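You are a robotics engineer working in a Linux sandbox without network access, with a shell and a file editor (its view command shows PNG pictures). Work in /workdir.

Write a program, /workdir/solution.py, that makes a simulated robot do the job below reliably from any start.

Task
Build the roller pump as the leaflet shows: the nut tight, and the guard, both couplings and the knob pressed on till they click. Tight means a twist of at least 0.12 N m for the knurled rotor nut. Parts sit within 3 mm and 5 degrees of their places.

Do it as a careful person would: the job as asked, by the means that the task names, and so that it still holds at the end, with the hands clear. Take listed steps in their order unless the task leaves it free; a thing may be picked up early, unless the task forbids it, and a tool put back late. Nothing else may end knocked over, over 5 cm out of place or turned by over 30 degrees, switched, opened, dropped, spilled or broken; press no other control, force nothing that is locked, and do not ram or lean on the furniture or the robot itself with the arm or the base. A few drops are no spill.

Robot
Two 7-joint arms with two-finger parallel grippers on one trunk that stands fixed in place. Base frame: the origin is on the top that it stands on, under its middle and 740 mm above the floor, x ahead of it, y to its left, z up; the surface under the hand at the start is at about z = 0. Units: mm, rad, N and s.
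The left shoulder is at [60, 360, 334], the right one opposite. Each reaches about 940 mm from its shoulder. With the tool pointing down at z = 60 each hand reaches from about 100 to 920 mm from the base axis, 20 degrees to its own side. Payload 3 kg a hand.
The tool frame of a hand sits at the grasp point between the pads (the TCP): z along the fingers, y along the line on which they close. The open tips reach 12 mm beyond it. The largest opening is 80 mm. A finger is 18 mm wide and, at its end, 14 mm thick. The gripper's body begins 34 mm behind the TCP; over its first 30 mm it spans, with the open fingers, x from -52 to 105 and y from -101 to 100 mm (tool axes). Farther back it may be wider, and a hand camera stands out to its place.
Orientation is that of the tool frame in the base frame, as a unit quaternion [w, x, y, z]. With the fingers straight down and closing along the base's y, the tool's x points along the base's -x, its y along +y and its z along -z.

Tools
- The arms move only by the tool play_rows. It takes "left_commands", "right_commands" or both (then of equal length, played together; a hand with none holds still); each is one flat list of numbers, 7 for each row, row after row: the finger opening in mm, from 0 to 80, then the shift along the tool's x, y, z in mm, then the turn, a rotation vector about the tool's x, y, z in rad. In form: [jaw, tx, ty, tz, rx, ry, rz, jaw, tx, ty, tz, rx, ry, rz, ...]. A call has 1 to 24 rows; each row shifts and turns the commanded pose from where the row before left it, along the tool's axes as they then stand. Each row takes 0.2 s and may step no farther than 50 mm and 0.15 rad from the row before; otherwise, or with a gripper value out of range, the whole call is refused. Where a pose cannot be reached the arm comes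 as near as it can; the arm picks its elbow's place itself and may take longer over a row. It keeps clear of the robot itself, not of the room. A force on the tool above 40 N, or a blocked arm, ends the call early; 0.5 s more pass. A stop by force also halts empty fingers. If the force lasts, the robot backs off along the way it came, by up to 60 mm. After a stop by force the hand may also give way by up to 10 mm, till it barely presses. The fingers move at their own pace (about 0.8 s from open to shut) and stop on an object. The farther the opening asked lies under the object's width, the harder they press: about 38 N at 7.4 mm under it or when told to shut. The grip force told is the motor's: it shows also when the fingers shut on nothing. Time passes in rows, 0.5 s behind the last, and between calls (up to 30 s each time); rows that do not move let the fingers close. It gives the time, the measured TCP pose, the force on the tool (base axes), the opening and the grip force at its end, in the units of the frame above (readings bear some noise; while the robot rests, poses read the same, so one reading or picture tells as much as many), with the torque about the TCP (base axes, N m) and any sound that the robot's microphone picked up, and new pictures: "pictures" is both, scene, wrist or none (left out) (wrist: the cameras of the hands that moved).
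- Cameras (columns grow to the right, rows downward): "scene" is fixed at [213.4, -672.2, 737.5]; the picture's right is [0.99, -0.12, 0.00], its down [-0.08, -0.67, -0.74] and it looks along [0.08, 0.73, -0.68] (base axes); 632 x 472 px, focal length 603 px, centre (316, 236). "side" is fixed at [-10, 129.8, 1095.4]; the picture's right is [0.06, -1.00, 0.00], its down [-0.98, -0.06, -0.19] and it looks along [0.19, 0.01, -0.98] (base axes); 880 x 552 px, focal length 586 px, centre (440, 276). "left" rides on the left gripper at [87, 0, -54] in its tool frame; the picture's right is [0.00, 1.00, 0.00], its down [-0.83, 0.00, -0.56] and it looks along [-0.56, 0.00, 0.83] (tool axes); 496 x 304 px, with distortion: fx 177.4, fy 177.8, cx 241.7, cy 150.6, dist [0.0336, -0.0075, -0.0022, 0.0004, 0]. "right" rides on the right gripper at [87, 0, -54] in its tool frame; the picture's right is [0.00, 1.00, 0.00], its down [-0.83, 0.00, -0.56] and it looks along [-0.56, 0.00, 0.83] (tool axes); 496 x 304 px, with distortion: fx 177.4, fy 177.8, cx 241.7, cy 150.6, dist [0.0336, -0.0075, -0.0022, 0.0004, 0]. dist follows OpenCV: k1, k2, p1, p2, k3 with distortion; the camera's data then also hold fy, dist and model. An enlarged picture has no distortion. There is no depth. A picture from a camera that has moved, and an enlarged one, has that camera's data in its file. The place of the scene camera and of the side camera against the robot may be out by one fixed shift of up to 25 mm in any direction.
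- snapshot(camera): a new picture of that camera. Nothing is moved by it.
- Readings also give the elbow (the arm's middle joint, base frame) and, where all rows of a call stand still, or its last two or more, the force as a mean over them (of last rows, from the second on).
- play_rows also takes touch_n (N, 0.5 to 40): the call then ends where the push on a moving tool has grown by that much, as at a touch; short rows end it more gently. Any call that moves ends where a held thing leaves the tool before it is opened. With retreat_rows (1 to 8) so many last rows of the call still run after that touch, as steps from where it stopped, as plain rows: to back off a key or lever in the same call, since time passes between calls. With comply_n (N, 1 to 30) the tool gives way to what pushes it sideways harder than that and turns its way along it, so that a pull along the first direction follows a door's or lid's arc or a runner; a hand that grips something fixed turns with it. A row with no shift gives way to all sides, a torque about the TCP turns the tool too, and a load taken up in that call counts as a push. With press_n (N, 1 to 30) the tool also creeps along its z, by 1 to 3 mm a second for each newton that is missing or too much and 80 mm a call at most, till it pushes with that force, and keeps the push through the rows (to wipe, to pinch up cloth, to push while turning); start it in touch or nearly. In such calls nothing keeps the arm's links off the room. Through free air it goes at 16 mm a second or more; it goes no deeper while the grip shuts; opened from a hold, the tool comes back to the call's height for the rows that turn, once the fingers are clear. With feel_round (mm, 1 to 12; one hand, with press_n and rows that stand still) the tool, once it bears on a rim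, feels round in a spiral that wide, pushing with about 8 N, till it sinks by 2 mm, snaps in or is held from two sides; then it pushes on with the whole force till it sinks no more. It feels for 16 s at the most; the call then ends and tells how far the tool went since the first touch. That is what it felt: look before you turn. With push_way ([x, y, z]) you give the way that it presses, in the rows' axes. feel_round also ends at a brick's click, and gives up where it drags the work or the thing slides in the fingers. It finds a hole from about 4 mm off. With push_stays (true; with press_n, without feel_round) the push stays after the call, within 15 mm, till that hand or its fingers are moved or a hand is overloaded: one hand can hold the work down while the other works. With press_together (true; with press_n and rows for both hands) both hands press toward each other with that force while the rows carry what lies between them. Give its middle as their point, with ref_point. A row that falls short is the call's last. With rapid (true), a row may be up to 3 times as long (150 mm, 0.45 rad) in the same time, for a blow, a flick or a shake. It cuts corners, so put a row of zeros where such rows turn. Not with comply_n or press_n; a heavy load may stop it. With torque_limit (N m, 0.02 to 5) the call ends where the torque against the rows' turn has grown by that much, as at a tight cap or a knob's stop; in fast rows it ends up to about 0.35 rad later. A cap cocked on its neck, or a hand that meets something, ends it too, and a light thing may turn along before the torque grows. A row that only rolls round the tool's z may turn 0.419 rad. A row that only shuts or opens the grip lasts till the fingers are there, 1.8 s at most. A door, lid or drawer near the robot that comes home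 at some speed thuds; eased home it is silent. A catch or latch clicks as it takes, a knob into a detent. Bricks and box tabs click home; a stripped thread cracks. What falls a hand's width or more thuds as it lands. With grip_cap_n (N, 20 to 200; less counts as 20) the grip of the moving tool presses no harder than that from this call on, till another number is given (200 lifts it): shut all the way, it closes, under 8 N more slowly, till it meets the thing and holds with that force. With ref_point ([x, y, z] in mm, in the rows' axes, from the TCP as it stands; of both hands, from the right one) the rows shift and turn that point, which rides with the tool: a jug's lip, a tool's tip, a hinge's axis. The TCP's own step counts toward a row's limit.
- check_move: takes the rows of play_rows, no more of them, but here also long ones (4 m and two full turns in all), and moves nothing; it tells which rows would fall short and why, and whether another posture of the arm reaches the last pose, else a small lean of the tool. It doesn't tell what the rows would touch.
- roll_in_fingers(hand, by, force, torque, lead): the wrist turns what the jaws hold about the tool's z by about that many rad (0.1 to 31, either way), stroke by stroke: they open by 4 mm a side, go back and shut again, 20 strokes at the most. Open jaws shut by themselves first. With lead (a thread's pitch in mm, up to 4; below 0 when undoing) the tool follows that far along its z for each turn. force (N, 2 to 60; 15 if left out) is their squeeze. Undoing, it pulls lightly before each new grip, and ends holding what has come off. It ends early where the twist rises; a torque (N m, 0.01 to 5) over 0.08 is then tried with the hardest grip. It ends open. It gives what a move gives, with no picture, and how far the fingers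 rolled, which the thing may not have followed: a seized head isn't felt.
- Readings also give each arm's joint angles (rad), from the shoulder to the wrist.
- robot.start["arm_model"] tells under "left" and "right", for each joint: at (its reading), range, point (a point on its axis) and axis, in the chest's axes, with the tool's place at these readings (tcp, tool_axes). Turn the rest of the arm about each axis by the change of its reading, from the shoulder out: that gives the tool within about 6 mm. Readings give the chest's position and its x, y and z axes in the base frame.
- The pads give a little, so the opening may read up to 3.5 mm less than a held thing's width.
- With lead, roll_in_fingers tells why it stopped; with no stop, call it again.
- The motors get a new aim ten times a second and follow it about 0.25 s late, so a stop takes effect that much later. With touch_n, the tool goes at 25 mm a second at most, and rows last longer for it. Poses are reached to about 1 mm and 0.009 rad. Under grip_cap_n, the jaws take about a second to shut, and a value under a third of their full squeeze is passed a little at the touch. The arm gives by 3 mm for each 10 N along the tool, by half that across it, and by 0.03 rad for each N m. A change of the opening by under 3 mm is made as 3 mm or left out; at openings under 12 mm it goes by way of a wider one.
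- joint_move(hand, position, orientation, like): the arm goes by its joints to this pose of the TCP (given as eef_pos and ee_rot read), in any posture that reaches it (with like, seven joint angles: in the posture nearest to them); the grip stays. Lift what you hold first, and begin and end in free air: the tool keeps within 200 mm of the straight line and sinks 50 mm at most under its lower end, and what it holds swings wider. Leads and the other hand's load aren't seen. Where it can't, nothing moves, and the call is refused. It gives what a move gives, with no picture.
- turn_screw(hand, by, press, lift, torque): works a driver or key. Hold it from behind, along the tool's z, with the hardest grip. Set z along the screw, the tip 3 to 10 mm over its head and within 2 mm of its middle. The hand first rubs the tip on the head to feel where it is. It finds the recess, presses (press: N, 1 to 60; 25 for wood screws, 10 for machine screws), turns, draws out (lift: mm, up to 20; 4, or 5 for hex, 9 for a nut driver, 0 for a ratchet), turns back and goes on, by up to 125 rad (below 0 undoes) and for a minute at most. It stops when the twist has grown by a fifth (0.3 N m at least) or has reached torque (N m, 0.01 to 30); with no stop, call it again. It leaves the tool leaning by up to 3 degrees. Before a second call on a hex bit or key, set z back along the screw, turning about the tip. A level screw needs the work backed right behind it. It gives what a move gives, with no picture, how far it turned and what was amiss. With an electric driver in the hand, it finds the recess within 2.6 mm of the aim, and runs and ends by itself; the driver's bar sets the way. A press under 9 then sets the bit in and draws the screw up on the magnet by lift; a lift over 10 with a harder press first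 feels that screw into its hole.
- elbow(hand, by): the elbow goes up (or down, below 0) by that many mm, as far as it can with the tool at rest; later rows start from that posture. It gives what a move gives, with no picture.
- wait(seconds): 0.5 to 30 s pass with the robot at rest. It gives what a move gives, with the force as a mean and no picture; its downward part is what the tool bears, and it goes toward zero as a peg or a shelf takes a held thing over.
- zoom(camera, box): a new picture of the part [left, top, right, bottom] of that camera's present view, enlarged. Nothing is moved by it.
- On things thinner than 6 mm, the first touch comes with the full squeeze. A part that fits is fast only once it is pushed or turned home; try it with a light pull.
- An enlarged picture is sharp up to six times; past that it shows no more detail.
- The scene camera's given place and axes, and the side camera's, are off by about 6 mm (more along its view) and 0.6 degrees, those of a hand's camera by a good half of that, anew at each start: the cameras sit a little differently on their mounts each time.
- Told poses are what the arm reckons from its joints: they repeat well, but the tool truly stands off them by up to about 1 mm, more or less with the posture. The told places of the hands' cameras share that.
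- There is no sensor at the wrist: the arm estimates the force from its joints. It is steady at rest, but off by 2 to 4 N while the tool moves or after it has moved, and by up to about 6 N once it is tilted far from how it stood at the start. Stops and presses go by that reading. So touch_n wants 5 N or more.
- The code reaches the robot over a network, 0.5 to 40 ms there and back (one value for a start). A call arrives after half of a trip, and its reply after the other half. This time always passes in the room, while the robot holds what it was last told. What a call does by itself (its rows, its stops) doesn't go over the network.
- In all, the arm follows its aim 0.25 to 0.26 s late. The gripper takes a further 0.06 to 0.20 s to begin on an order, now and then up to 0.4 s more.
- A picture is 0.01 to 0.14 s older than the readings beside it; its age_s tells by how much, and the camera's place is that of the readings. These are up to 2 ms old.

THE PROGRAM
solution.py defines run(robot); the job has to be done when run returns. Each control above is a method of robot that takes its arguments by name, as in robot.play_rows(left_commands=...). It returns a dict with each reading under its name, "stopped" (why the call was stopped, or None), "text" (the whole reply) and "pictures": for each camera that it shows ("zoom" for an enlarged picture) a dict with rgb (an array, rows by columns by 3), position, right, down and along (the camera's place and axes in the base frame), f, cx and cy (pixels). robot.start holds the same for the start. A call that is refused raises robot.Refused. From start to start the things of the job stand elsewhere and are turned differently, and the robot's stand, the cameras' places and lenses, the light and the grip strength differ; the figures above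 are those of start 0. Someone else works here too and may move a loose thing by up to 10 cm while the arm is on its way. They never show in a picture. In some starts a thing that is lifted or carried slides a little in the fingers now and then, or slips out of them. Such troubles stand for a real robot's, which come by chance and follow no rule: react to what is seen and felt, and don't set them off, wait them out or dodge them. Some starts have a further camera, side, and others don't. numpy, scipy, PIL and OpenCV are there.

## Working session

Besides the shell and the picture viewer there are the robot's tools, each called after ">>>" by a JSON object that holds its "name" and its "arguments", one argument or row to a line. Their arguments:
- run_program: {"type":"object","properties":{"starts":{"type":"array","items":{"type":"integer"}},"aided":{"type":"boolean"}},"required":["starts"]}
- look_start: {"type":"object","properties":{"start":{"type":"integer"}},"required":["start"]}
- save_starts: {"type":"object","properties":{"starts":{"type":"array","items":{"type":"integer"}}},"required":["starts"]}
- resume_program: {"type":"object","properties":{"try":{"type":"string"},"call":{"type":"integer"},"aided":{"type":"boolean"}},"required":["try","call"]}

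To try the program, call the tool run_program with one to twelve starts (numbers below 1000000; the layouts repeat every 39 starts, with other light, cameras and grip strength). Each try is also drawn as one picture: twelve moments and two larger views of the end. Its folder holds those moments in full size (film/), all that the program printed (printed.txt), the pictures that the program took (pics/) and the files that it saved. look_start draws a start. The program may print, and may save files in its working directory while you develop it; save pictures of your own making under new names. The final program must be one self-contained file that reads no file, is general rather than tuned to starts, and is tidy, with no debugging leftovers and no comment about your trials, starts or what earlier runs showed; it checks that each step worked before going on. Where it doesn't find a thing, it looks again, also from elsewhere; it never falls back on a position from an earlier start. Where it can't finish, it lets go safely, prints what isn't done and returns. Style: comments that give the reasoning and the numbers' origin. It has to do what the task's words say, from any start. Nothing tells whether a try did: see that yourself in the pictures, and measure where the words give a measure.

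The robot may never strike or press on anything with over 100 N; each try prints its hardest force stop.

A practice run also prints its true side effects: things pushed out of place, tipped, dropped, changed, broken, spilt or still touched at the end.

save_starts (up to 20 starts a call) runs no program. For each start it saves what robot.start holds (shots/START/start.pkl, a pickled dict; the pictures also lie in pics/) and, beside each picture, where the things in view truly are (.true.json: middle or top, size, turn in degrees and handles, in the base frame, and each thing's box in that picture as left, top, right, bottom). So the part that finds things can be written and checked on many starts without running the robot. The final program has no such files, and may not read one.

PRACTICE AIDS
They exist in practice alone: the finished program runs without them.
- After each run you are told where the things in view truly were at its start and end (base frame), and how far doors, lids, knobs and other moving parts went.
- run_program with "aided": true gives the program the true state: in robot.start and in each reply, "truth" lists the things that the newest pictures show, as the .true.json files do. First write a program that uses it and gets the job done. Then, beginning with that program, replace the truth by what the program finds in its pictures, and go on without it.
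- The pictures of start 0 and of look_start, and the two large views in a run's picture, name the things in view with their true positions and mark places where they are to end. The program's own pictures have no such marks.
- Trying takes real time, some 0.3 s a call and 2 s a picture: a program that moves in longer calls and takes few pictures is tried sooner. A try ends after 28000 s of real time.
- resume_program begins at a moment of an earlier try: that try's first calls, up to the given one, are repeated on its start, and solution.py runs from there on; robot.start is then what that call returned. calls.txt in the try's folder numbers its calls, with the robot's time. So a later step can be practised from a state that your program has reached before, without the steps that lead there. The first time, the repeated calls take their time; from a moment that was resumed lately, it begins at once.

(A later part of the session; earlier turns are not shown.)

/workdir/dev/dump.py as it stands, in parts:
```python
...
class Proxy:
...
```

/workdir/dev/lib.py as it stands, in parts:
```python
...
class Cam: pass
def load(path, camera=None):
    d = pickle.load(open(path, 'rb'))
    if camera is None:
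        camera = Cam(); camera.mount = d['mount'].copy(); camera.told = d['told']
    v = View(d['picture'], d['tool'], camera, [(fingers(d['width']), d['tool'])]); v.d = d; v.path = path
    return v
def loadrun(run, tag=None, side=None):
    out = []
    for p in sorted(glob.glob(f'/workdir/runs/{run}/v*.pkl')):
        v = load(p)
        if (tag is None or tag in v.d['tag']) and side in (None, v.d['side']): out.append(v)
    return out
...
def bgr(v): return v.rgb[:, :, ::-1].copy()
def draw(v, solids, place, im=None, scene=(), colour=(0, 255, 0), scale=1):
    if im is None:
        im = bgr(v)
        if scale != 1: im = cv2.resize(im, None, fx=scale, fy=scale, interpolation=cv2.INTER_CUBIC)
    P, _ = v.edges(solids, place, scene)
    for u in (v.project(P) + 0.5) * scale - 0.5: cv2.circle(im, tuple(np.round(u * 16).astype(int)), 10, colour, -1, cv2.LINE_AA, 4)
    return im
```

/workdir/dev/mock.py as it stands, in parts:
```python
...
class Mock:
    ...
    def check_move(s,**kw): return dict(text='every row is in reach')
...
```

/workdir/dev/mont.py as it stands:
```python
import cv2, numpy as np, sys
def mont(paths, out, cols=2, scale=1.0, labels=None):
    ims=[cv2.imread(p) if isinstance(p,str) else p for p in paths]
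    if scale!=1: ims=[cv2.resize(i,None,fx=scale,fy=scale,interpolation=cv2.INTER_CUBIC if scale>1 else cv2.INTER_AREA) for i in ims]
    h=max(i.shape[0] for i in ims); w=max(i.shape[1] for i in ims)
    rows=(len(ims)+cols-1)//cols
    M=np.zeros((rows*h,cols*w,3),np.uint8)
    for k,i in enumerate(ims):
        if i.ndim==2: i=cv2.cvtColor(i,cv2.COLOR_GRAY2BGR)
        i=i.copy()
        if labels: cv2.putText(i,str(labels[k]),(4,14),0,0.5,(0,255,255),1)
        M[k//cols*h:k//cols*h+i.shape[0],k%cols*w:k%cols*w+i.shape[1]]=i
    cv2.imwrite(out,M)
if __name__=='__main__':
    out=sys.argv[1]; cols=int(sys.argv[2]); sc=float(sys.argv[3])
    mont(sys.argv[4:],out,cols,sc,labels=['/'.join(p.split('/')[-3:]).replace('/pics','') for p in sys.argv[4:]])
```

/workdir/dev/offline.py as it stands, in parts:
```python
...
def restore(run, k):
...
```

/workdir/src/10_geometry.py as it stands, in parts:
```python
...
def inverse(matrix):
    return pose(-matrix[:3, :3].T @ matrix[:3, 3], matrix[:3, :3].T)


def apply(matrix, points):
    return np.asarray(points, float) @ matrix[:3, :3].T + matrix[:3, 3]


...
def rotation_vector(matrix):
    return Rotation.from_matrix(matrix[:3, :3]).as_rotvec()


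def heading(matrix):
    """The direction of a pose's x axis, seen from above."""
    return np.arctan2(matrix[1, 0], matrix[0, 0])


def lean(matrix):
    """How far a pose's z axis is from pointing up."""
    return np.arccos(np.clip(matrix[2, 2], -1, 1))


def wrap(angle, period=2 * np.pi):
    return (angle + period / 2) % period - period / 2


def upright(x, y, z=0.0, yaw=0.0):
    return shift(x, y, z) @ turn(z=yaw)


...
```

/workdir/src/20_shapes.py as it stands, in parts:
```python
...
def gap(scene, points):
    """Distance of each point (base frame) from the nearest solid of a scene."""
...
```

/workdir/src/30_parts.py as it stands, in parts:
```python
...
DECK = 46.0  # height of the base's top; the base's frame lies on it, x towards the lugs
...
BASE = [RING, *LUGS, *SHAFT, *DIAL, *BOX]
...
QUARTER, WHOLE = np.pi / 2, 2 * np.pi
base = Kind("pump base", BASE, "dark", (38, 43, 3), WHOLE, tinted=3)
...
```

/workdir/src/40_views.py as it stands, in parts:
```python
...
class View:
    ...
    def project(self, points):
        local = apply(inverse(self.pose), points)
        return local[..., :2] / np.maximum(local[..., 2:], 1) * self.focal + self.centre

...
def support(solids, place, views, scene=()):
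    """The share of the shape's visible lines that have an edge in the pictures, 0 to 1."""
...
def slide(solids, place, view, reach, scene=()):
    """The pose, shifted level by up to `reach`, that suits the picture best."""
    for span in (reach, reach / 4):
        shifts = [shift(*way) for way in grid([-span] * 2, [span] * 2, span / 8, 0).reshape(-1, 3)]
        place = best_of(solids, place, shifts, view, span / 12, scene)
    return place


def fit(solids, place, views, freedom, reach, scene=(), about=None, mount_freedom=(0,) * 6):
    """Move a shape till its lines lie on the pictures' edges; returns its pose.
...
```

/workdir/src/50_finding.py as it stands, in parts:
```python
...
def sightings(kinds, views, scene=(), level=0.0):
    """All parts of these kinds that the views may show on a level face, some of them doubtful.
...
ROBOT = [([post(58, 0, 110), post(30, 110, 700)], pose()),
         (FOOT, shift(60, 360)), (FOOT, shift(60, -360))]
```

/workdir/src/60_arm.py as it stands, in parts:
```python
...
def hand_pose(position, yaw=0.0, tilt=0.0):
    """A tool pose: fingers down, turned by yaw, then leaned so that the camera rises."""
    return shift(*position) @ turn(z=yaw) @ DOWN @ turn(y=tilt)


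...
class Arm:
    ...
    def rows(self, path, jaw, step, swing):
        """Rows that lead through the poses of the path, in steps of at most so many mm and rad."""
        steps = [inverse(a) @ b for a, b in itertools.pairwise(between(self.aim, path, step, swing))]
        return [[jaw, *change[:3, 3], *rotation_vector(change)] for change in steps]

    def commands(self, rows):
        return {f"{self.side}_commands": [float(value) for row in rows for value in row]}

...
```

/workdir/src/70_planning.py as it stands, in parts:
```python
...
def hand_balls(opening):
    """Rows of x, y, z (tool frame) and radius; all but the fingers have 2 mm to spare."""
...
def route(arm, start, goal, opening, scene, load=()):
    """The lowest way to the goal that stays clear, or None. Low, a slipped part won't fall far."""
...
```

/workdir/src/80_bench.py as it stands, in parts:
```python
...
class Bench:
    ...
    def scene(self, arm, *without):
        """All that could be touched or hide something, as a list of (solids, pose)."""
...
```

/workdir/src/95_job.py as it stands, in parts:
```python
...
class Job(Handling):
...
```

View /workdir/runs/030_start50/film.png

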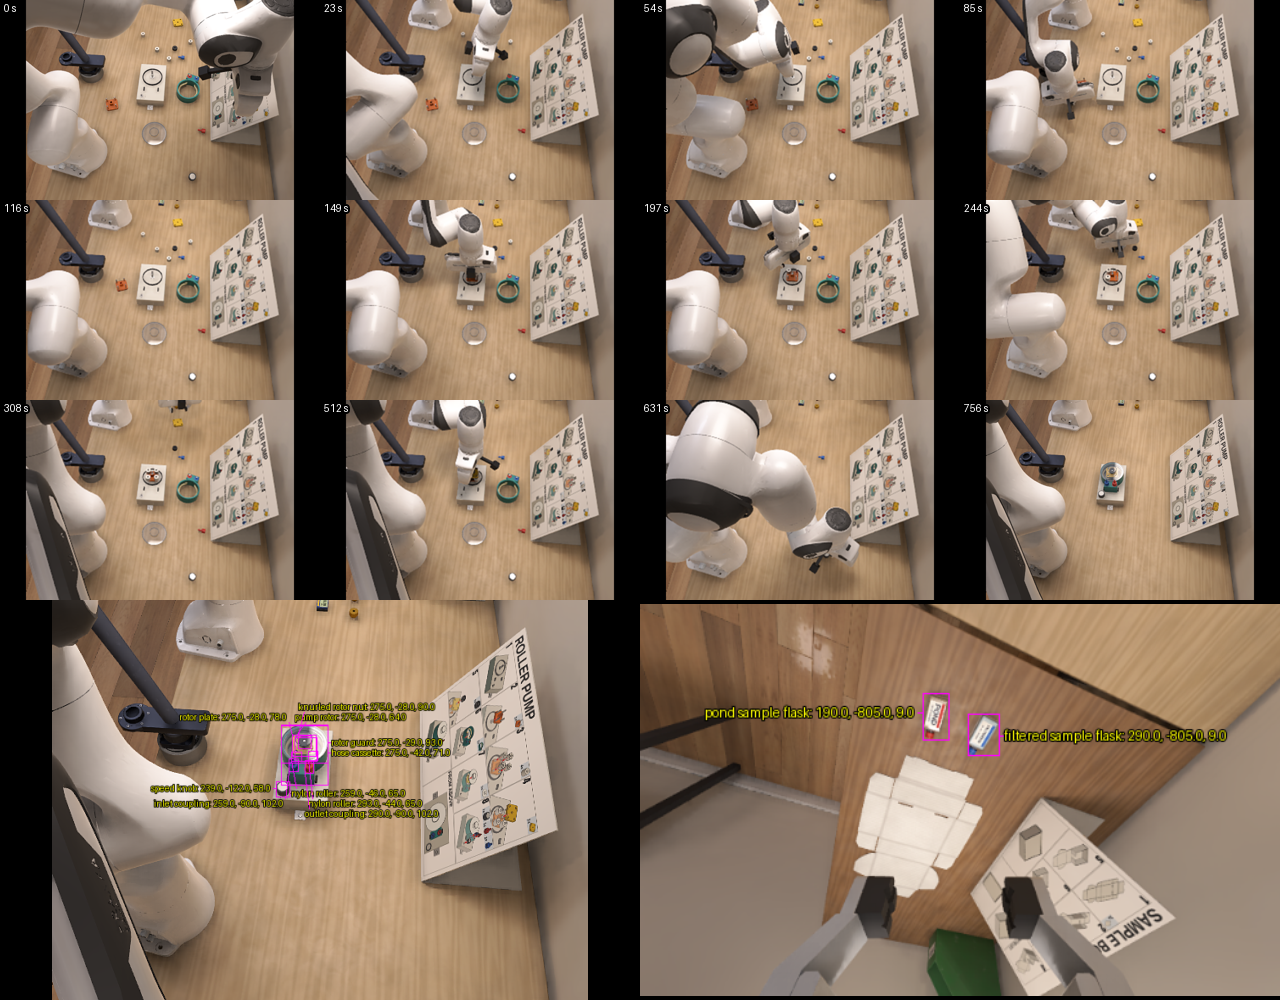

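```bash
cd /workdir && cat runs/030_start45/calls.txt | cut -c1-200; ls runs/030_start45; cut -c1-240 runs/030_start50/log.txt | grep -n -v "measure\|passed\|hover" | sed -n '1,30p;75,140p'
```

```text
1 1.2 s play_rows
2 5.8 s joint_move
3 7.0 s play_rows
4 9.5 s joint_move
calls.txt
film
film.png
log.txt
pics
printed.txt
solution.py
1:[22s v16] calibrated left 6 first [-3.67 -0.44  0.4   0.7   0.34 -0.9 ] mount [ 0.36 -0.15 -1.38] [-0.19  0.18 -0.02] base [275.12 -27.29  46.64] -89.97 [0.85, 0.9, 0.5, 0.97, 0.89, 0.94]
2:[22s v16]    untwist left [-0.661, 0.532, 1.67, 2.74, -1.4, 0.672, -1.447]
3:[40s v22] calibrated right 6 first [-3.8  -0.94  0.58  0.34 -2.47  2.76] mount [ 0.66 -2.33  2.84] [ 0.06 -0.06 -0.23] base [275.11 -27.74  46.53] -90.14 [0.84, 0.93, 0.91, 0.96, 0.85, 0.96]
4:[48s v22] loose kno453,-422:1.00 nut363,168:1.00 pla370,342:1.00 gua303,-265:0.93 rol437,212:0.91 rol340,102:0.89 cas429,-73:0.88 rol203,243:0.87 rol281,154:0.86 rot116,-151:0.78 nut281,475:0.58 out487,-241L:0.57 inl396,118L:0.52 rol435,536
5:[48s v22] rotor
6:[55s v22]   plan left 0 12 5.64 [ 116.38 -150.81   16.35] [275.12 -27.29  48.14] 13.80 0.00 0.00
8:[63s v24]   down [ 0.07 -0.26  0.53] [0.83, 0.0] [-0.33  0.56  0.5 ]
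9:[63s v24]   gripped 0.00
10:[64s v24]   MISHAP the fingers did not close on the rotor
11:[65s v24] rotor
12:[82s v34] loose kno453,-422:1.00 nut363,168:1.00 pla370,342:0.99 rol436,212:0.93 gua303,-265:0.91 cas429,-70:0.88 rol340,103:0.86 rol281,155:0.85 rol202,243:0.85 rot142,-54:0.77 out487,-240L:0.56 rol435,536:0.51 inl396,119L:0.48 rol278,552:
13:[88s v34]   plan left 0 12 6.46 [142.48 -53.81  16.35] [275.12 -27.29  48.14] 13.80 0.00 0.00
15:[96s v36]   down [0.21 0.05 0.38] [0.79, 0.72] [ 0.37 -0.46  0.6 ]
16:[96s v36]   gripped 13.60
22:[118s v39]   pressed 8 [-0.02 -0.06  0.42] [0.8 0.6 1.9]
23:[119s v40]   check [ 0.1   0.18 -0.08] 0.74 True
24:[119s v40] roller
25:[120s v40]   plan left 0 12 3.03 [436.3  211.64   9.  ] [258.11 -10.3   56.15] 20 0.00 0.00
27:[124s v42]   down [-0.36  0.67  0.91] [0.34, 0.76] [ 0.35  0.28 -0.1 ]
28:[125s v42]   gripped 19.00
31:[131s v44]     #139 play_rows [259.3, -11.0, 93.0] stop 4 (left hand): touch
33:[147s v44]     #140 play_rows [258.2, -10.2, 70.5] the left tool went since the first touch: [-0.9, 0.5, -0.5]
34:[151s v44]   pressed 8 [-0.4   0.14  0.68] [0.6 2.6 2.8]
35:[154s v45]   check [-0.18  0.03  1.29] 0.78 True
36:[154s v45] roller
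37:[155s v45]   plan left 0 12 3.98 [340.13 103.09   9.  ] [258.94 -44.3   56.25] 20 0.00 0.00
39:[159s v47]   down [0.57 0.73 1.45] [0.38, 0.8] [-0.17  0.05  0.  ]
40:[159s v47]   gripped 19.00
44:[173s v49]   pressed 8 [ 0.4  -0.11  0.69] [1.3 1.  2.6]
45:[176s v50]   check [ 0.19 -0.15  1.58] 0.57 True
118:[425s v81]   pressed 23 [0.5  0.19 1.6 ] [-0.8  0.6  3. ]
119:[428s v82]   check [ 0.4  -0.3   1.52] 0.93 True
120:[428s v82] knob
121:[432s v82]   plan right 0 12 5.65 [ 452.86 -421.66    8.75] [ 238.88 -121.65   48.61] 26 0.00 0.00
123:[437s v84]   down [-0.11 -0.04  0.15] [0.85, 0.84] [-0.25 -0.46  0.5 ]
124:[437s v84]   gripped 24.50
127:[445s v86]     #368 play_rows [239.4, -122.5, 70.0] stop 6 (right hand): touch
129:[446s v86]     #369 play_rows [239.8, -122.0, 63.8] stop 4 (right hand): touch
131:[447s v86]     #371 play_rows [239.5, -121.6, 62.4] stops so far: 1, the hardest at 44 N
132:[447s v86]   pressed 15 [ 0.29  0.22 -0.72] [-1.52 -1.23  1.7 ]
134:[449s v86]     #373 play_rows [239.6, -121.4, 61.8] stops so far: 2, the hardest at 44 N
135:[449s v86]   pressed 23 [ 0.52  0.23 -1.32] [-2.31 -0.45  0.62]
137:[450s v86]     #375 play_rows [239.6, -121.6, 63.6] stops so far: 3, the hardest at 49 N
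138:[450s v86]   pressed 30 [0.4  0.12 0.48] [-2.26  1.56  0.24]
139:[450s v86]   MISHAP the knob did not click
140:[452s v86]     #376 play_rows [238.6, -122.0, 123.4] stops so far: 3, the hardest at 49 N
141:[454s v86]     #378 play_rows [429.3, -340.2, 77.5] stops so far: 3, the hardest at 49 N
142:[455s v86]     #379 play_rows [430.5, -339.8, 75.4] stops so far: 3, the hardest at 49 N
143:[457s v86]     #380 play_rows [430.7, -339.6, 27.3] stops so far: 3, the hardest at 49 N
144:[460s v86]     #381 play_rows [429.5, -339.2, 13.7] stops so far: 3, the hardest at 49 N
145:[460s v86]     #382 play_rows [429.5, -339.2, 13.7] stops so far: 3, the hardest at 49 N
146:[461s v86]     #383 play_rows [429.8, -339.0, 49.4] stops so far: 3, the hardest at 49 N
147:[462s v86]     #384 play_rows [430.2, -339.0, 78.6] stops so far: 3, the hardest at 49 N
148:[462s v86] knob
149:[464s v86]     #386 play_rows [210.8, -759.9, 420.1] stops so far: 3, the hardest at 49 N
150:[466s v86]     #388 play_rows [429.5, 230.1, 420.0] stops so far: 3, the hardest at 49 N
151:[471s v91]     #395 play_rows [208.9, 760.0, 420.3] stops so far: 3, the hardest at 49 N
152:[473s v91]     #397 play_rows [431.7, -229.8, 420.5] stops so far: 3, the hardest at 49 N
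153:[478s v96] loose kno430,-341:1.00 out487,-241L:0.57 kno278,487:0.50 inl396,117L:0.50
154:[480s v96]   plan right 0 12 4.65 [ 429.58 -340.57    8.75] [ 238.88 -121.65   48.61] 26 0.00 0.00
155:[482s v96]     #406 play_rows [430.7, -340.8, 95.7] stops so far: 3, the hardest at 49 N
157:[483s v97]     #408 play_rows [430.1, -340.0, 50.6] stops so far: 3, the hardest at 49 N
158:[484s v97]     #409 play_rows [429.4, -339.4, 26.9] stops so far: 3, the hardest at 49 N
159:[485s v97]     #410 play_rows [429.9, -339.7, 15.2] stops so far: 3, the hardest at 49 N
160:[486s v98]   down [-0.19 -0.11  0.34] [0.86, 0.78] [-0.29 -0.01 -0.2 ]
161:[486s v98]     #412 play_rows [429.8, -339.8, 15.2] stops so far: 3, the hardest at 49 N
162:[486s v98]   gripped 24.80
163:[488s v98]     #413 play_rows [429.8, -339.6, 74.6] stops so far: 3, the hardest at 49 N
164:[491s v98]     #415 play_rows [239.5, -120.7, 94.4] stops so far: 3, the hardest at 49 N
166:[493s v99]     #417 play_rows [239.0, -121.2, 80.4] stops so far: 3, the hardest at 49 N
168:[495s v100]     #419 play_rows [239.5, -122.5, 78.0] stops so far: 3, the hardest at 49 N
169:[498s v100]     #420 play_rows [239.9, -121.6, 69.3] stops so far: 3, the hardest at 49 N | stop 6 (right hand): touch
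171:[499s v100]     #421 play_rows [239.7, -121.4, 69.5] stops so far: 3, the hardest at 49 N | stop 1 (right hand): touch
172:[504s v100]     #422 play_rows [239.5, -121.0, 60.1] heard: snap | stops so far: 3, the hardest at 49 N
173:[505s v100]     #423 play_rows [239.7, -121.5, 61.1] heard: pop | stops so far: 3, the hardest at 49 N
174:[505s v100]   pressed 15 [ 0.46 -0.06 -2.27] [-1.6  2.1  1.3]
175:[506s v100]     #424 play_rows [239.7, -121.6, 61.0] stops so far: 3, the hardest at 49 N
176:[507s v100]     #425 play_rows [239.7, -121.2, 96.8] stops so far: 3, the hardest at 49 N
177:[508s v100]     #426 play_rows [239.8, -121.6, 126.4] stops so far: 3, the hardest at 49 N
178:[509s v101]   check [ 0.19 -0.25  0.81] 0.76 True
179:[509s v101] outlet coupling
180:[509s v101]   plan right 0 12 5.43 [ 487.13 -241.1     8.45] [290.48 -88.95  86.96] 17 0.85 0.72
181:[511s v101]     #431 play_rows [453.6, -236.7, 82.2] stops so far: 3, the hardest at 49 N
183:[513s v102]     #433 play_rows [487.1, -241.7, 52.9] stops so far: 3, the hardest at 49 N
184:[514s v102]     #434 play_rows [486.5, -240.3, 28.4] stops so far: 3, the hardest at 49 N
185:[514s v102]     #435 play_rows [486.4, -239.6, 15.8] stops so far: 3, the hardest at 49 N
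186:[515s v103]   down [ 0.04 -0.   -0.27] [0.69, 0.75] [-0.53 -0.65  0.05]
187:[516s v103]     #437 play_rows [486.3, -239.6, 15.8] stops so far: 3, the hardest at 49 N
188:[516s v103]   gripped 15.60
189:[517s v103]     #438 play_rows [485.5, -240.3, 75.3] stops so far: 3, the hardest at 49 N
190:[520s v103]     #440 play_rows [297.3, -93.1, 130.0] stops so far: 3, the hardest at 49 N
192:[524s v104]     #442 play_rows [295.9, -93.2, 116.1] stops so far: 3, the hardest at 49 N
194:[526s v105]     #444 play_rows [297.0, -93.1, 114.0] stops so far: 3, the hardest at 49 N
195:[527s v105]     #445 play_rows [297.1, -94.0, 108.9] stops so far: 3, the hardest at 49 N | stop 6 (right hand): touch
197:[529s v105]     #446 play_rows [297.3, -93.9, 108.6] stops so far: 3, the hardest at 49 N | stop 4 (right hand): touch
198:[532s v105]     #447 play_rows [297.3, -94.0, 103.4] stops so far: 3, the hardest at 49 N
```

```bash
cd /workdir && cut -c1-240 runs/030_start50/log.txt | sed -n '124,138p;165,178p' | sed 's/stops so far[^|]*|*//' ; python3 - <<'E'
import pickle,numpy as np
for s in (6,):
    d=pickle.load(open(f'/workdir/shots/{s}/start.pkl','rb'))
    for k in ('left_eef_pos','right_eef_pos','left_ee_rot','right_ee_rot','left_joint angles','right_joint angles','chest position'): print(k,d[k])
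for s in range(39):
    d=pickle.load(open(f'/workdir/shots/{s}/start.pkl','rb'))
    print(s,[int(x) for x in d['left_eef_pos']],[int(x) for x in d['right_eef_pos']],end='; ')
E
```

```text
[437s v84]   gripped 24.50
[441s v85]   measure 31.10 held [ 0.01 -0.1   0.03] -0.02 0.78 host [ 0.33 -0.08  0.  ] 0.02 0.58
[443s v86]   measure 17.60 held [-0.   -0.03  0.  ] 0.01 0.76 host [-0.06 -0.36 -0.07] 0.29 0.72
[445s v86]     #368 play_rows [239.4, -122.5, 70.0] stop 6 (right hand): touch
[445s v86]   passed 11.50 [-0.62 -0.18  6.89] [-0.7 -1.1  1.8]
[446s v86]     #369 play_rows [239.8, -122.0, 63.8] stop 4 (right hand): touch
[447s v86]     #370 play_rows [239.5, -121.6, 62.2]  stop 6 (right hand): the force on the tool passed its limit at 44 N (the readings are from after the stop)
[447s v86]     #371 play_rows [239.5, -121.6, 62.4] 
[447s v86]   pressed 15 [ 0.29  0.22 -0.72] [-1.52 -1.23  1.7 ]
[448s v86]     #372 play_rows [239.6, -121.5, 61.7]  stop 2 (right hand): the force on the tool passed its limit at 44 N (the readings are from after the stop)
[449s v86]     #373 play_rows [239.6, -121.4, 61.8] 
[449s v86]   pressed 23 [ 0.52  0.23 -1.32] [-2.31 -0.45  0.62]
[449s v86]     #374 play_rows [239.5, -121.1, 61.7]  stop 2 (right hand): the force on the tool passed its limit at 49 N (the readings are from after the stop)
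[450s v86]     #375 play_rows [239.6, -121.6, 63.6] 
[450s v86]   pressed 30 [0.4  0.12 0.48] [-2.26  1.56  0.24]
[491s v99]   measure 30.90 held [-0.03 -0.11 -0.06] 0.02 0.77 host [ 0.39 -0.04  0.02] 0.02 0.56
[493s v99]     #417 play_rows [239.0, -121.2, 80.4] 
[494s v100]   measure 17.00 held [ 0.02 -0.04  0.02] 0.03 0.75 host [ 0.06 -0.36 -0.07] 0.01 0.76
[495s v100]     #419 play_rows [239.5, -122.5, 78.0] 
[498s v100]     #420 play_rows [239.9, -121.6, 69.3]  stop 6 (right hand): touch
[498s v100]   passed 11.50 [ 0.46 -0.3   5.93] [-0.3 -0.9  0.6]
[499s v100]     #421 play_rows [239.7, -121.4, 69.5]  stop 1 (right hand): touch
[504s v100]     #422 play_rows [239.5, -121.0, 60.1] heard: snap | 
[505s v100]     #423 play_rows [239.7, -121.5, 61.1] heard: pop | 
[505s v100]   pressed 15 [ 0.46 -0.06 -2.27] [-1.6  2.1  1.3]
[506s v100]     #424 play_rows [239.7, -121.6, 61.0] 
[507s v100]     #425 play_rows [239.7, -121.2, 96.8] 
[508s v100]     #426 play_rows [239.8, -121.6, 126.4] 
[509s v101]   check [ 0.19 -0.25  0.81] 0.76 True
left_eef_pos [526.8, 354.1, 306.0]
right_eef_pos [532.3, -83.6, 321.6]
left_ee_rot [0.001, 0.0, 1.0, 0.0]
right_ee_rot [0.0, 0.0, 1.0, 0.0]
left_joint angles [0.009, -0.211, 0.003, 2.377, 0.002, 0.974, 0.01]
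right_joint angles [0.452, 0.01, 0.079, 2.084, -0.002, 1.049, 0.531]
chest position [-0.0, -0.0, 334.2]
0 [425, 405, 374] [485, -8, 278]; 1 [644, 155, 382] [494, -398, 341]; 2 [616, 92, 281] [539, -296, 376]; 3 [621, 217, 308] [587, -305, 343]; 4 [527, 443, 353] [542, -75, 295]; 5 [657, 170, 301] [427, -302, 376]; 6 [526, 354, 306] [532, -83, 321]; 7 [587, 198, 331] [587, -265, 292]; 8 [583, 117, 372] [458, -426, 366]; 9 [575, 164, 348] [459, -283, 372]; 10 [431, 546, 328] [556, -6, 345]; 11 [575, 313, 306] [621, -321, 359]; 12 [645, 254, 303] [634, -177, 286]; 13 [552, 336, 311] [586, -143, 312]; 14 [508, 193, 387] [634, -213, 363]; 15 [603, 228, 353] [473, -299, 278]; 16 [463, 389, 350] [591, -27, 311]; 17 [479, 350, 315] [575, -73, 299]; 18 [474, 231, 307] [564, -192, 317]; 19 [499, 302, 358] [622, -198, 357]; 20 [440, 507, 326] [621, 42, 288]; 21 [504, 370, 355] [482, -52, 369]; 22 [486, 394, 355] [512, -88, 335]; 23 [515, 265, 347] [590, -180, 351]; 24 [544, 131, 282] [535, -310, 303]; 25 [573, 37, 313] [325, -404, 338]; 26 [672, 44, 321] [446, -309, 287]; 27 [449, 357, 307] [545, -127, 283]; 28 [479, 289, 284] [599, -139, 358]; 29 [589, 79, 321] [586, -339, 354]; 30 [497, 162, 372] [619, -188, 292]; 31 [413, 447, 354] [481, -58, 384]; 32 [589, 347, 372] [614, -181, 357]; 33 [542, 263, 315] [676, -132, 337]; 34 [643, 233, 386] [530, -190, 341]; 35 [571, 357, 316] [539, -148, 282]; 36 [643, 254, 297] [529, -200, 286]; 37 [606, 315, 309] [504, -157, 301]; 38 [614, 158, 343] [499, -328, 318]; 
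```

View /workdir/runs/030_start45/film.png

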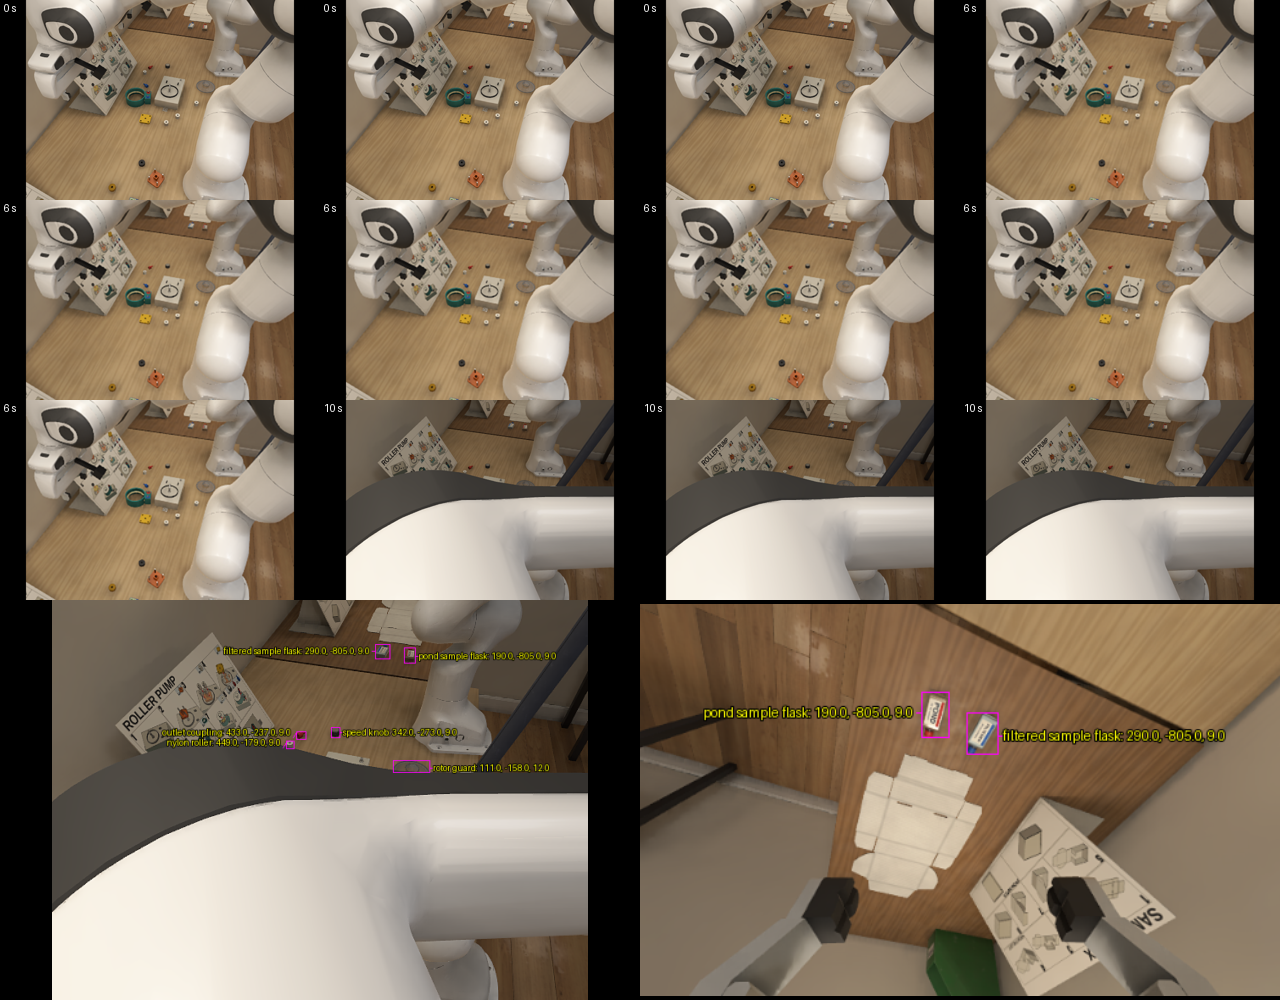

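```bash
cd /workdir && python3 - <<'E'
exec(open('dev/offline.py').read())
job=restore('030_start50',9)
arm=job.arms[1]
ims=[]
for n in (86,100,101):
    v=load(f'runs/030_start50/v{n:03d}.pkl'); ims.append(bgr(v))
    t=v.tool.copy(); print(n,t[:3,3],'yaw',np.degrees(np.arctan2(-t[0,1],t[1,1])), 'lean', np.degrees(np.pi-lean(t)))
    if n<101:
        t[2,3]=61.7
        balls=hand_balls(25); g=gap(job.scene(arm),apply(t,balls[:,:3]))-balls[:,3]
        o=np.argsort(g)[:6]
        job.loose=[]
        g=gap(job.scene(arm)[-7:],apply(t,balls[:,:3]))-balls[:,3]; o=np.argsort(g)[:4]
        for i in o: print('   ',balls[i],round(g[i],1),apply(inverse(job.base[arm])@t,balls[i,:3]))
mont(ims,'view/a.png',3,0.85)
E
```

```text
86 [ 239.6 -120.4   80.8] yaw 89.96591842182951 lean 0.48105151805890267
    [-11.  -20.5 -57.   22. ] 6.9 [ 82.21 -14.65  72.13]
    [  0.  -26.5 -16.   12. ] 7.0 [92.85 -8.75 31.02]
    [  0.  -29.5 -29.   12. ] 7.8 [92.95 -5.71 44.01]
    [-11. -41. -57.  22.] 8.1 [82.17  5.85 72.07]
100 [ 239.  -121.2   80.4] yaw 89.816286987658 lean 0.4639804135971008
    [-11.  -20.5 -57.   22. ] 7.0 [ 82.61 -14.94  71.94]
    [  0.  -26.5 -16.   12. ] 7.8 [93.59 -9.27 30.89]
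    [-11. -41. -57.  22.] 8.2 [82.63  5.56 71.78]
    [-11.  -61.5 -57.   22. ] 8.3 [82.64 26.06 71.62]
101 [ 239.8 -121.6  126.4] yaw 89.89406149020341 lean 0.3824023324400314
```

View /workdir/view/a.png

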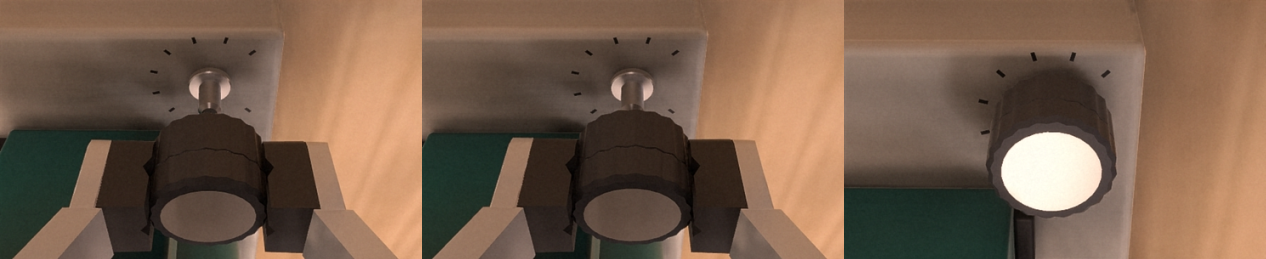

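```bash
cd /workdir && cat > /tmp/x45.py <<'E'
def run(robot):
    robot = Proxy(robot)
    job = Job(robot); arm = job.arms[0]
    path = route(arm, arm.aim, hand_pose((430, 230, 420), tilt=0.65), 80, [])
    try: print(robot.check_move(**arm.commands(arm.rows(path, 80, 1000, 3)))['text'][:500])
    except robot.Refused as e: print('refused', e)
    print(arm.rows(path, 80, 1000, 3), arm.width)
E
python3 dev/build.py dev /tmp/x45.py; python3 - <<'E'
exec(open('/workdir/dev/lib.py').read())
vs=[load(f'/workdir/runs/030_start46/v{n:03d}.pkl') for n in (13,17,18,20,26,27)]
mont([bgr(v) for v in vs],'/workdir/view/a.png',3,0.85)
E
```

```text
(no output)
```

>>> {"name": "run_program", "arguments": {
  "starts": [45]
}}

```text
start 45: the program ran to its end; ended at 0 s after 1 calls; force stops 0; side effects: none; picture: runs/031_start45/film.png
truly, at the start (base frame, mm): pump rotor middle [225.0, 383.0, 16.0], turned -110.0 degrees; nylon roller middle [250.0, 133.0, 9.0], turned 75.0 degrees; nylon roller middle [140.0, -20.0, 9.0], turned 14.0 degrees; nylon roller middle [210.0, 82.0, 9.0], turned 175.0 degrees; nylon roller middle [449.0, -179.0, 9.0], turned 16.0 degrees; rotor plate middle [346.0, 131.0, 4.0], turned -176.0 degrees; hose cassette middle [416.0, 25.0, 25.0], turned -167.0 degrees; knurled rotor nut middle [292.0, 340.0, 7.0], turned -127.0 degrees; rotor guard middle [111.0, -158.0, 12.0], turned 125.0 degrees; inlet coupling middle [414.0, -80.0, 9.0], turned -31.0 degrees; outlet coupling middle [433.0, -237.0, 9.0], turned -117.0 degrees; speed knob middle [342.0, -273.0, 9.0], turned -158.0 degrees; pump leaflet middle [619.0, -50.0, 133.0], turned -90.0 degrees; thumb nut middle [360.0, 455.0, 9.0], turned 90.0 degrees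; reading knob middle [435.0, 540.0, 9.0], turned 90.0 degrees; thumb nut middle [360.0, 520.0, 9.0], turned 90.0 degrees
truly, at the end (base frame, mm): pump rotor middle [225.0, 383.0, 16.0], turned -110.0 degrees; nylon roller middle [250.0, 133.0, 9.0], turned 75.0 degrees; nylon roller middle [140.0, -20.0, 9.0], turned 14.0 degrees; nylon roller middle [210.0, 82.0, 9.0], turned 175.0 degrees; nylon roller middle [449.0, -179.0, 9.0], turned 16.0 degrees; rotor plate middle [346.0, 131.0, 4.0], turned -176.0 degrees; hose cassette middle [416.0, 25.0, 25.0], turned -167.0 degrees; knurled rotor nut middle [292.0, 340.0, 7.0], turned -127.0 degrees; rotor guard middle [111.0, -158.0, 12.0], turned 125.0 degrees; inlet coupling middle [414.0, -80.0, 9.0], turned -31.0 degrees; outlet coupling middle [433.0, -237.0, 9.0], turned -117.0 degrees; speed knob middle [342.0, -273.0, 9.0], turned -158.0 degrees; pump leaflet middle [619.0, -50.0, 133.0], turned -90.0 degrees; thumb nut middle [360.0, 455.0, 9.0], turned 90.0 degrees; reading knob middle [435.0, 540.0, 9.0], turned 90.0 degrees; thumb nut middle [360.0, 520.0, 9.0], turned 90.0 degrees
every row is in reach
[[80, np.float64(61.89999999999998), np.float64(-77.6), np.float64(-96.39999999999998), np.float64(0.0), np.float64(0.6500000000000004), np.float64(0.0)]] 80.2
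```

View /workdir/view/a.png

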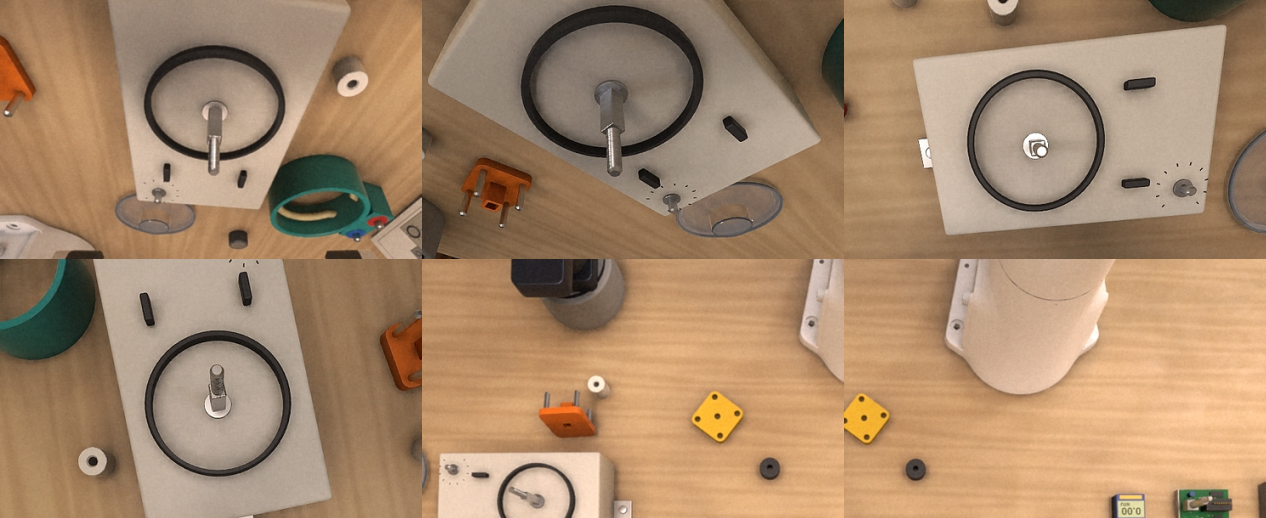

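```bash
cd /workdir
python3 - <<'E'
exec(open('/workdir/dev/lib.py').read())
cam=Cam(); d=pickle.load(open('/workdir/runs/030_start46/v017.pkl','rb')); cam.mount=d['told'].copy(); cam.told=d['told']
views=[load(f'/workdir/runs/030_start46/v{n:03d}.pkl',cam) for n in range(17,23)]
place=upright(275.3,-20,46,-np.pi/2)
sv=loadrun('030_start46','survey')
f=sightings([base],[v for k,v in enumerate(sv) if k%5],ROBOT,DECK); print([(t.place[:3,3],np.degrees(heading(t.place)),t.score) for t in f]); place=f[0].place
for v in views:
    s=slide(BASE,place,v,14); e=fit(BASE,s,[v],(5,5,5,0,0,0.05),3)
    print(s[:3,3],e[:3,3],np.degrees(heading(e)),round(support(BASE,e,[v]),2))
E
```

```text
[(array([275.54, -20.23,  46.  ]), np.float64(-90.60047522176693), np.float64(0.7915688975726906))]
[274.67 -32.92  46.  ] [273.98 -33.86  44.62] -90.22611948156246 0.45
[274.23 -33.36  46.  ] [274.75 -33.14  47.95] -90.39177313222042 0.51
[272.04 -32.48  46.  ] [273.32 -32.76  48.77] -89.55819596157725 0.44
[273.36 -25.92  46.  ] [273.49 -26.12  44.76] -90.84279708549613 0.5
[277.73 -26.36  46.  ] [278.27 -26.21  45.23] -91.20541861160817 0.53
[277.73 -28.11  46.  ] [277.41 -27.98  45.37] -90.38814564675295 0.45
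```

```bash
cd /workdir && python3 - <<'E'
exec(open('/workdir/dev/lib.py').read())
st=pickle.load(open('/workdir/runs/030_start46/state00.pkl','rb'))
cam=Cam(); cam.mount=st['arms'][1]['mount']; 
views=[load(f'/workdir/runs/030_start46/v{n:03d}.pkl',cam) for n in range(17,23)]
ims=[]
for v in views:
    e=fit(BASE,st['base'][1],[v],(5,5,5,0.1,0.1,0.05),3)
    print(e[:3,3]-st['base'][1][:3,3],np.degrees(rotation_vector(inverse(st['base'][1])@e)),support(BASE,e,[v]), v.focal, v.centre)
    im=draw(v,BASE,st['base'][1],scale=2); c=(v.project(st['base'][1][:3,3])*2).astype(int); ims.append(im[max(c[1]-230,0):c[1]+230,max(c[0]-300,0):c[0]+300])
mont(ims[:2],'view/a.png',2,1)
print(views[0].rgb[5:40,200:240].std((0,1)))
E
```

```text
[-1.24 -0.68 -1.24] [ 0.55  0.95 -0.52] 0.4934575724133385 401.9 [200.9 199.7]
[-0.26  0.11  0.92] [0.53 1.19 0.14] 0.47914217359474914 298.5 [204.7 246.4]
[ 1.85 -0.74  2.95] [ 0.99 -1.27  1.24] 0.6039479182037721 300.1 [223.8 247.9]
[0.51 1.93 9.78] [-0.3   0.34 -0.01] 0.9771700770455536 319.8 [255.7 264.9]
[0.24 0.69 1.81] [-3.23 -0.3  -1.2 ] 0.5381271751789254 283.8 [296.6 234.6]
[0.45 0.37 0.47] [ 2.84 -1.71 -0.12] 0.5493121279507989 329.2 [287.9 220.5]
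[37.67 34.31 31.26]
```

View /workdir/view/a.png

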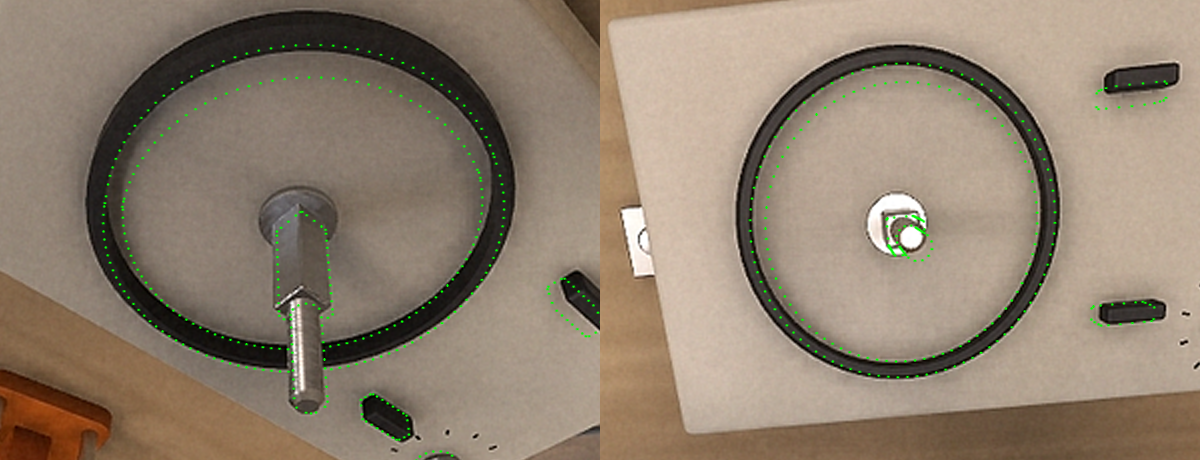

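```bash
cd /workdir && cut -c1-200 runs/030_start50/log.txt | sed -n '17,112p' | grep "measure\|passed\|check\|rolled\|pressed\|#" | cut -d']' -f2- | head -64; python3 - <<'E'
exec(open('/workdir/dev/lib.py').read())
for r in ('030_start50','030_start40'):
  for k in range(1,9):
    st=pickle.load(open(f'/workdir/runs/{r}/state{k:02d}.pkl','rb'))
    print(k,[(n,np.round(p[:3,3],1).tolist(),round(np.degrees(wrap(heading(p),QUARTER)),1)) for n,p,s in st['built'] if n in('rotor',)],end=' ')
  print()
E
```

```text
   measure 63.60 held [-0.2   0.18 -0.21] 0.00 0.88 host [ 0.4  -0.12  0.09] 0.00 0.89
   measure 52.90 held [-0.07  0.03 -0.08] -0.05 0.85 host [0.08 0.28 0.03] 0.00 0.87
   passed 46.70 [-0.28  0.4  41.3 ] [1.2 0.6 1.3]
   measure 29.80 held [-0.02  0.02 -0.05] -0.03 0.85 host [0.14 0.03 0.13] -0.00 0.91
   passed 23.50 [-0.41  0.04 18.02] [0.3 0.1 0.1]
   pressed 8 [-0.02 -0.06  0.42] [0.8 0.6 1.9]
   check [ 0.1   0.18 -0.08] 0.74 True
   measure 42.80 held [ 0.05  0.1  -0.02] -0.02 0.65 host [0.33 0.39 0.03] 0.08 0.78
   measure 30.90 held [ 0.1   0.02 -0.01] -0.01 0.70 host [ 0.45 -0.36  0.09] 0.03 0.64
     #139 play_rows [259.3, -11.0, 93.0] stop 4 (left hand): touch
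   passed 24.70 [ 0.2  -0.11 22.78] [0.8 1.2 1.2]
     #140 play_rows [258.2, -10.2, 70.5] the left tool went since the first touch: [-0.9, 0.5, -0.5]
   pressed 8 [-0.4   0.14  0.68] [0.6 2.6 2.8]
   check [-0.18  0.03  1.29] 0.78 True
   measure 41.50 held [0.05 0.09 0.06] -0.05 0.72 host [ 0.22 -0.2   0.09] 0.03 0.79
   measure 30.50 held [ 0.03  0.03 -0.01] -0.02 0.67 host [0.18 0.07 0.07] 0.05 0.74
   passed 24.70 [ 0.3   0.88 19.39] [ 0.4 -0.3  2.4]
   pressed 8 [ 0.4  -0.11  0.69] [1.3 1.  2.6]
   check [ 0.19 -0.15  1.58] 0.57 True
   measure 42.80 held [ 0.12 -0.07  0.06] -0.04 0.81 host [-0.7   0.08  0.03] 1.10 0.73
   measure 30.50 held [ 0.11 -0.01 -0.03] -0.02 0.80 host [-0.69  0.25  0.08] -0.04 0.73
   passed 24.70 [ 0.01  0.4  19.12] [-0.4 -2.1  1.1]
   pressed 8 [0.59 0.18 1.02] [-0.2 -2.6  1.8]
   check [ 0.41 -0.06  0.21] 0.91 True
   measure 43.00 held [ 0.08 -0.08  0.01] -0.08 0.79 host [ 0.13 -0.02 -0.04] 0.96 0.73
   measure 30.80 held [ 0.05 -0.03 -0.04] -0.08 0.78 host [-0.18 -0.26  0.04] 0.12 0.68
   passed 24.70 [-0.79  0.29 18.75] [-2.2 -0.8  2.3]
   pressed 8 [ 0.63  0.07 -0.25] [-0.2 -1.6  2.1]
   check [ 0.64 -0.07  0.33] 0.77 True
   measure 39.20 held [ 0.16  0.14 -0.01] 0.08 0.96 host [ 0.57  0.32 -0.02] 1.04 0.55
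   measure 26.10 held [0.08 0.03 3.26] -0.36 0.97 host [0.04 0.03 0.02] 0.76 0.49
   passed 20.10 [-0.08  0.15 14.3 ] [1.3 1.3 2.6]
   measure 13.00 held [ 0.05 -0.01 -0.04] -0.03 0.93 host [0.07 0.06 0.01] 0.18 0.52
   passed 6.10 [-0.3  -0.26  1.64] [2.  1.3 1.5]
   pressed 8 [-0.09 -0.17  0.34] [2.  1.5 1.4]
   check [-0.37 -0.1   0.05] 0.99 True
   measure 31.90 held [-0.05  0.07 -0.1 ] -0.06 0.55 host [-0.1   0.02 -0.02] -0.24 0.95
   measure 19.00 held [ 0.    0.04 -0.02] -0.04 0.56 host [ 0.08 -0.26  0.08] -0.10 0.88
   passed 13.10 [0.16 0.27 8.52] [0.9 0.1 1.3]
     #280 play_rows [275.7, -27.7, 103.8] stop 2 (left hand): touch
   pressed 8 [ 0.28 -0.12  7.12] [ 1.1  1.  -1. ]
     #283 roll_in_fingers [275.7, -28.1, 104.1] fingers rolled: 18.326 | strokes: 7
   rolled [ 0.7  -0.87  7.42] 35.70 [-0.28, 0.02, 0.09]
     #284 roll_in_fingers [275.3, -27.2, 100.9] fingers rolled: 16.406 | strokes: 6
   rolled [-0.28 -0.3   4.22] 35.70 [-0.17, 0.08, 0.06]
     #285 roll_in_fingers [275.4, -27.2, 100.1] fingers rolled: 5.445 | strokes: 4 | stopped: the twist at the wrist rose to the torque asked for
   rolled [-0.03 -0.17  3.42] 35.70 [-0.19, 0.08, 0.19]
   check [ 0.07 -0.37  0.5 ] 0.77 True
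   measure 68.30 held [0.61 0.07 0.79] 0.65 0.52 host [-0.05  0.01  0.  ] 0.00 0.83
   measure 56.60 held [0.29 0.04 0.13] 0.22 0.55 host [-0.08 -0.15 -0.02] -0.00 0.79
   passed 50 [ 0.61  0.04 45.28] [-0.1  0.8  0.3]
   measure 11.90 held [ 0.22 -0.01  0.06] 0.14 0.59 host [0.04 0.1  0.03] 0.00 0.87
   passed 6 [ 0.3  -0.04  1.64] [0.7 1.9 2.9]
   pressed 8 [ 0.1  -0.16  0.61] [0.5 0.4 1.9]
   check [-0.02 -0.1  -0.19] 0.87 True
   measure 23.30 held [ 0.06  0.13 -0.03] -0.11 0.85 host [0.23 0.23 0.1 ] -0.01 0.58
1 [('rotor', [-0.0, -0.0, 1.5], np.float64(0.0))] 2 [('rotor', [-0.0, 0.8, 1.6], np.float64(0.1))] 3 [('rotor', [0.1, 1.2, 1.8], np.float64(0.2))] 4 [('rotor', [-0.2, -0.2, 1.9], np.float64(1.2))] 5 [('rotor', [0.1, -0.3, 1.9], np.float64(2.3))] 6 [('rotor', [-0.3, 0.4, 1.9], np.float64(4.3))] 7 [('rotor', [-0.3, 0.4, 1.9], np.float64(4.3))] 8 [('rotor', [-0.3, 0.4, 1.9], np.float64(4.3))] 
1 [('rotor', [0.0, 0.0, 1.5], np.float64(0.0))] 2 [('rotor', [0.3, 0.1, 1.5], np.float64(0.1))] 3 [('rotor', [0.5, 0.2, 1.5], np.float64(-1.4))] 4 [('rotor', [0.2, 0.7, 1.5], np.float64(0.1))] 5 [('rotor', [-0.2, -0.3, 1.6], np.float64(0.8))] 6 [('rotor', [-0.1, -0.6, 1.5], np.float64(1.2))] 7 [('rotor', [-0.1, -0.6, 1.5], np.float64(1.2))] 8 [('rotor', [-0.1, -0.6, 1.5], np.float64(1.2))] 
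```

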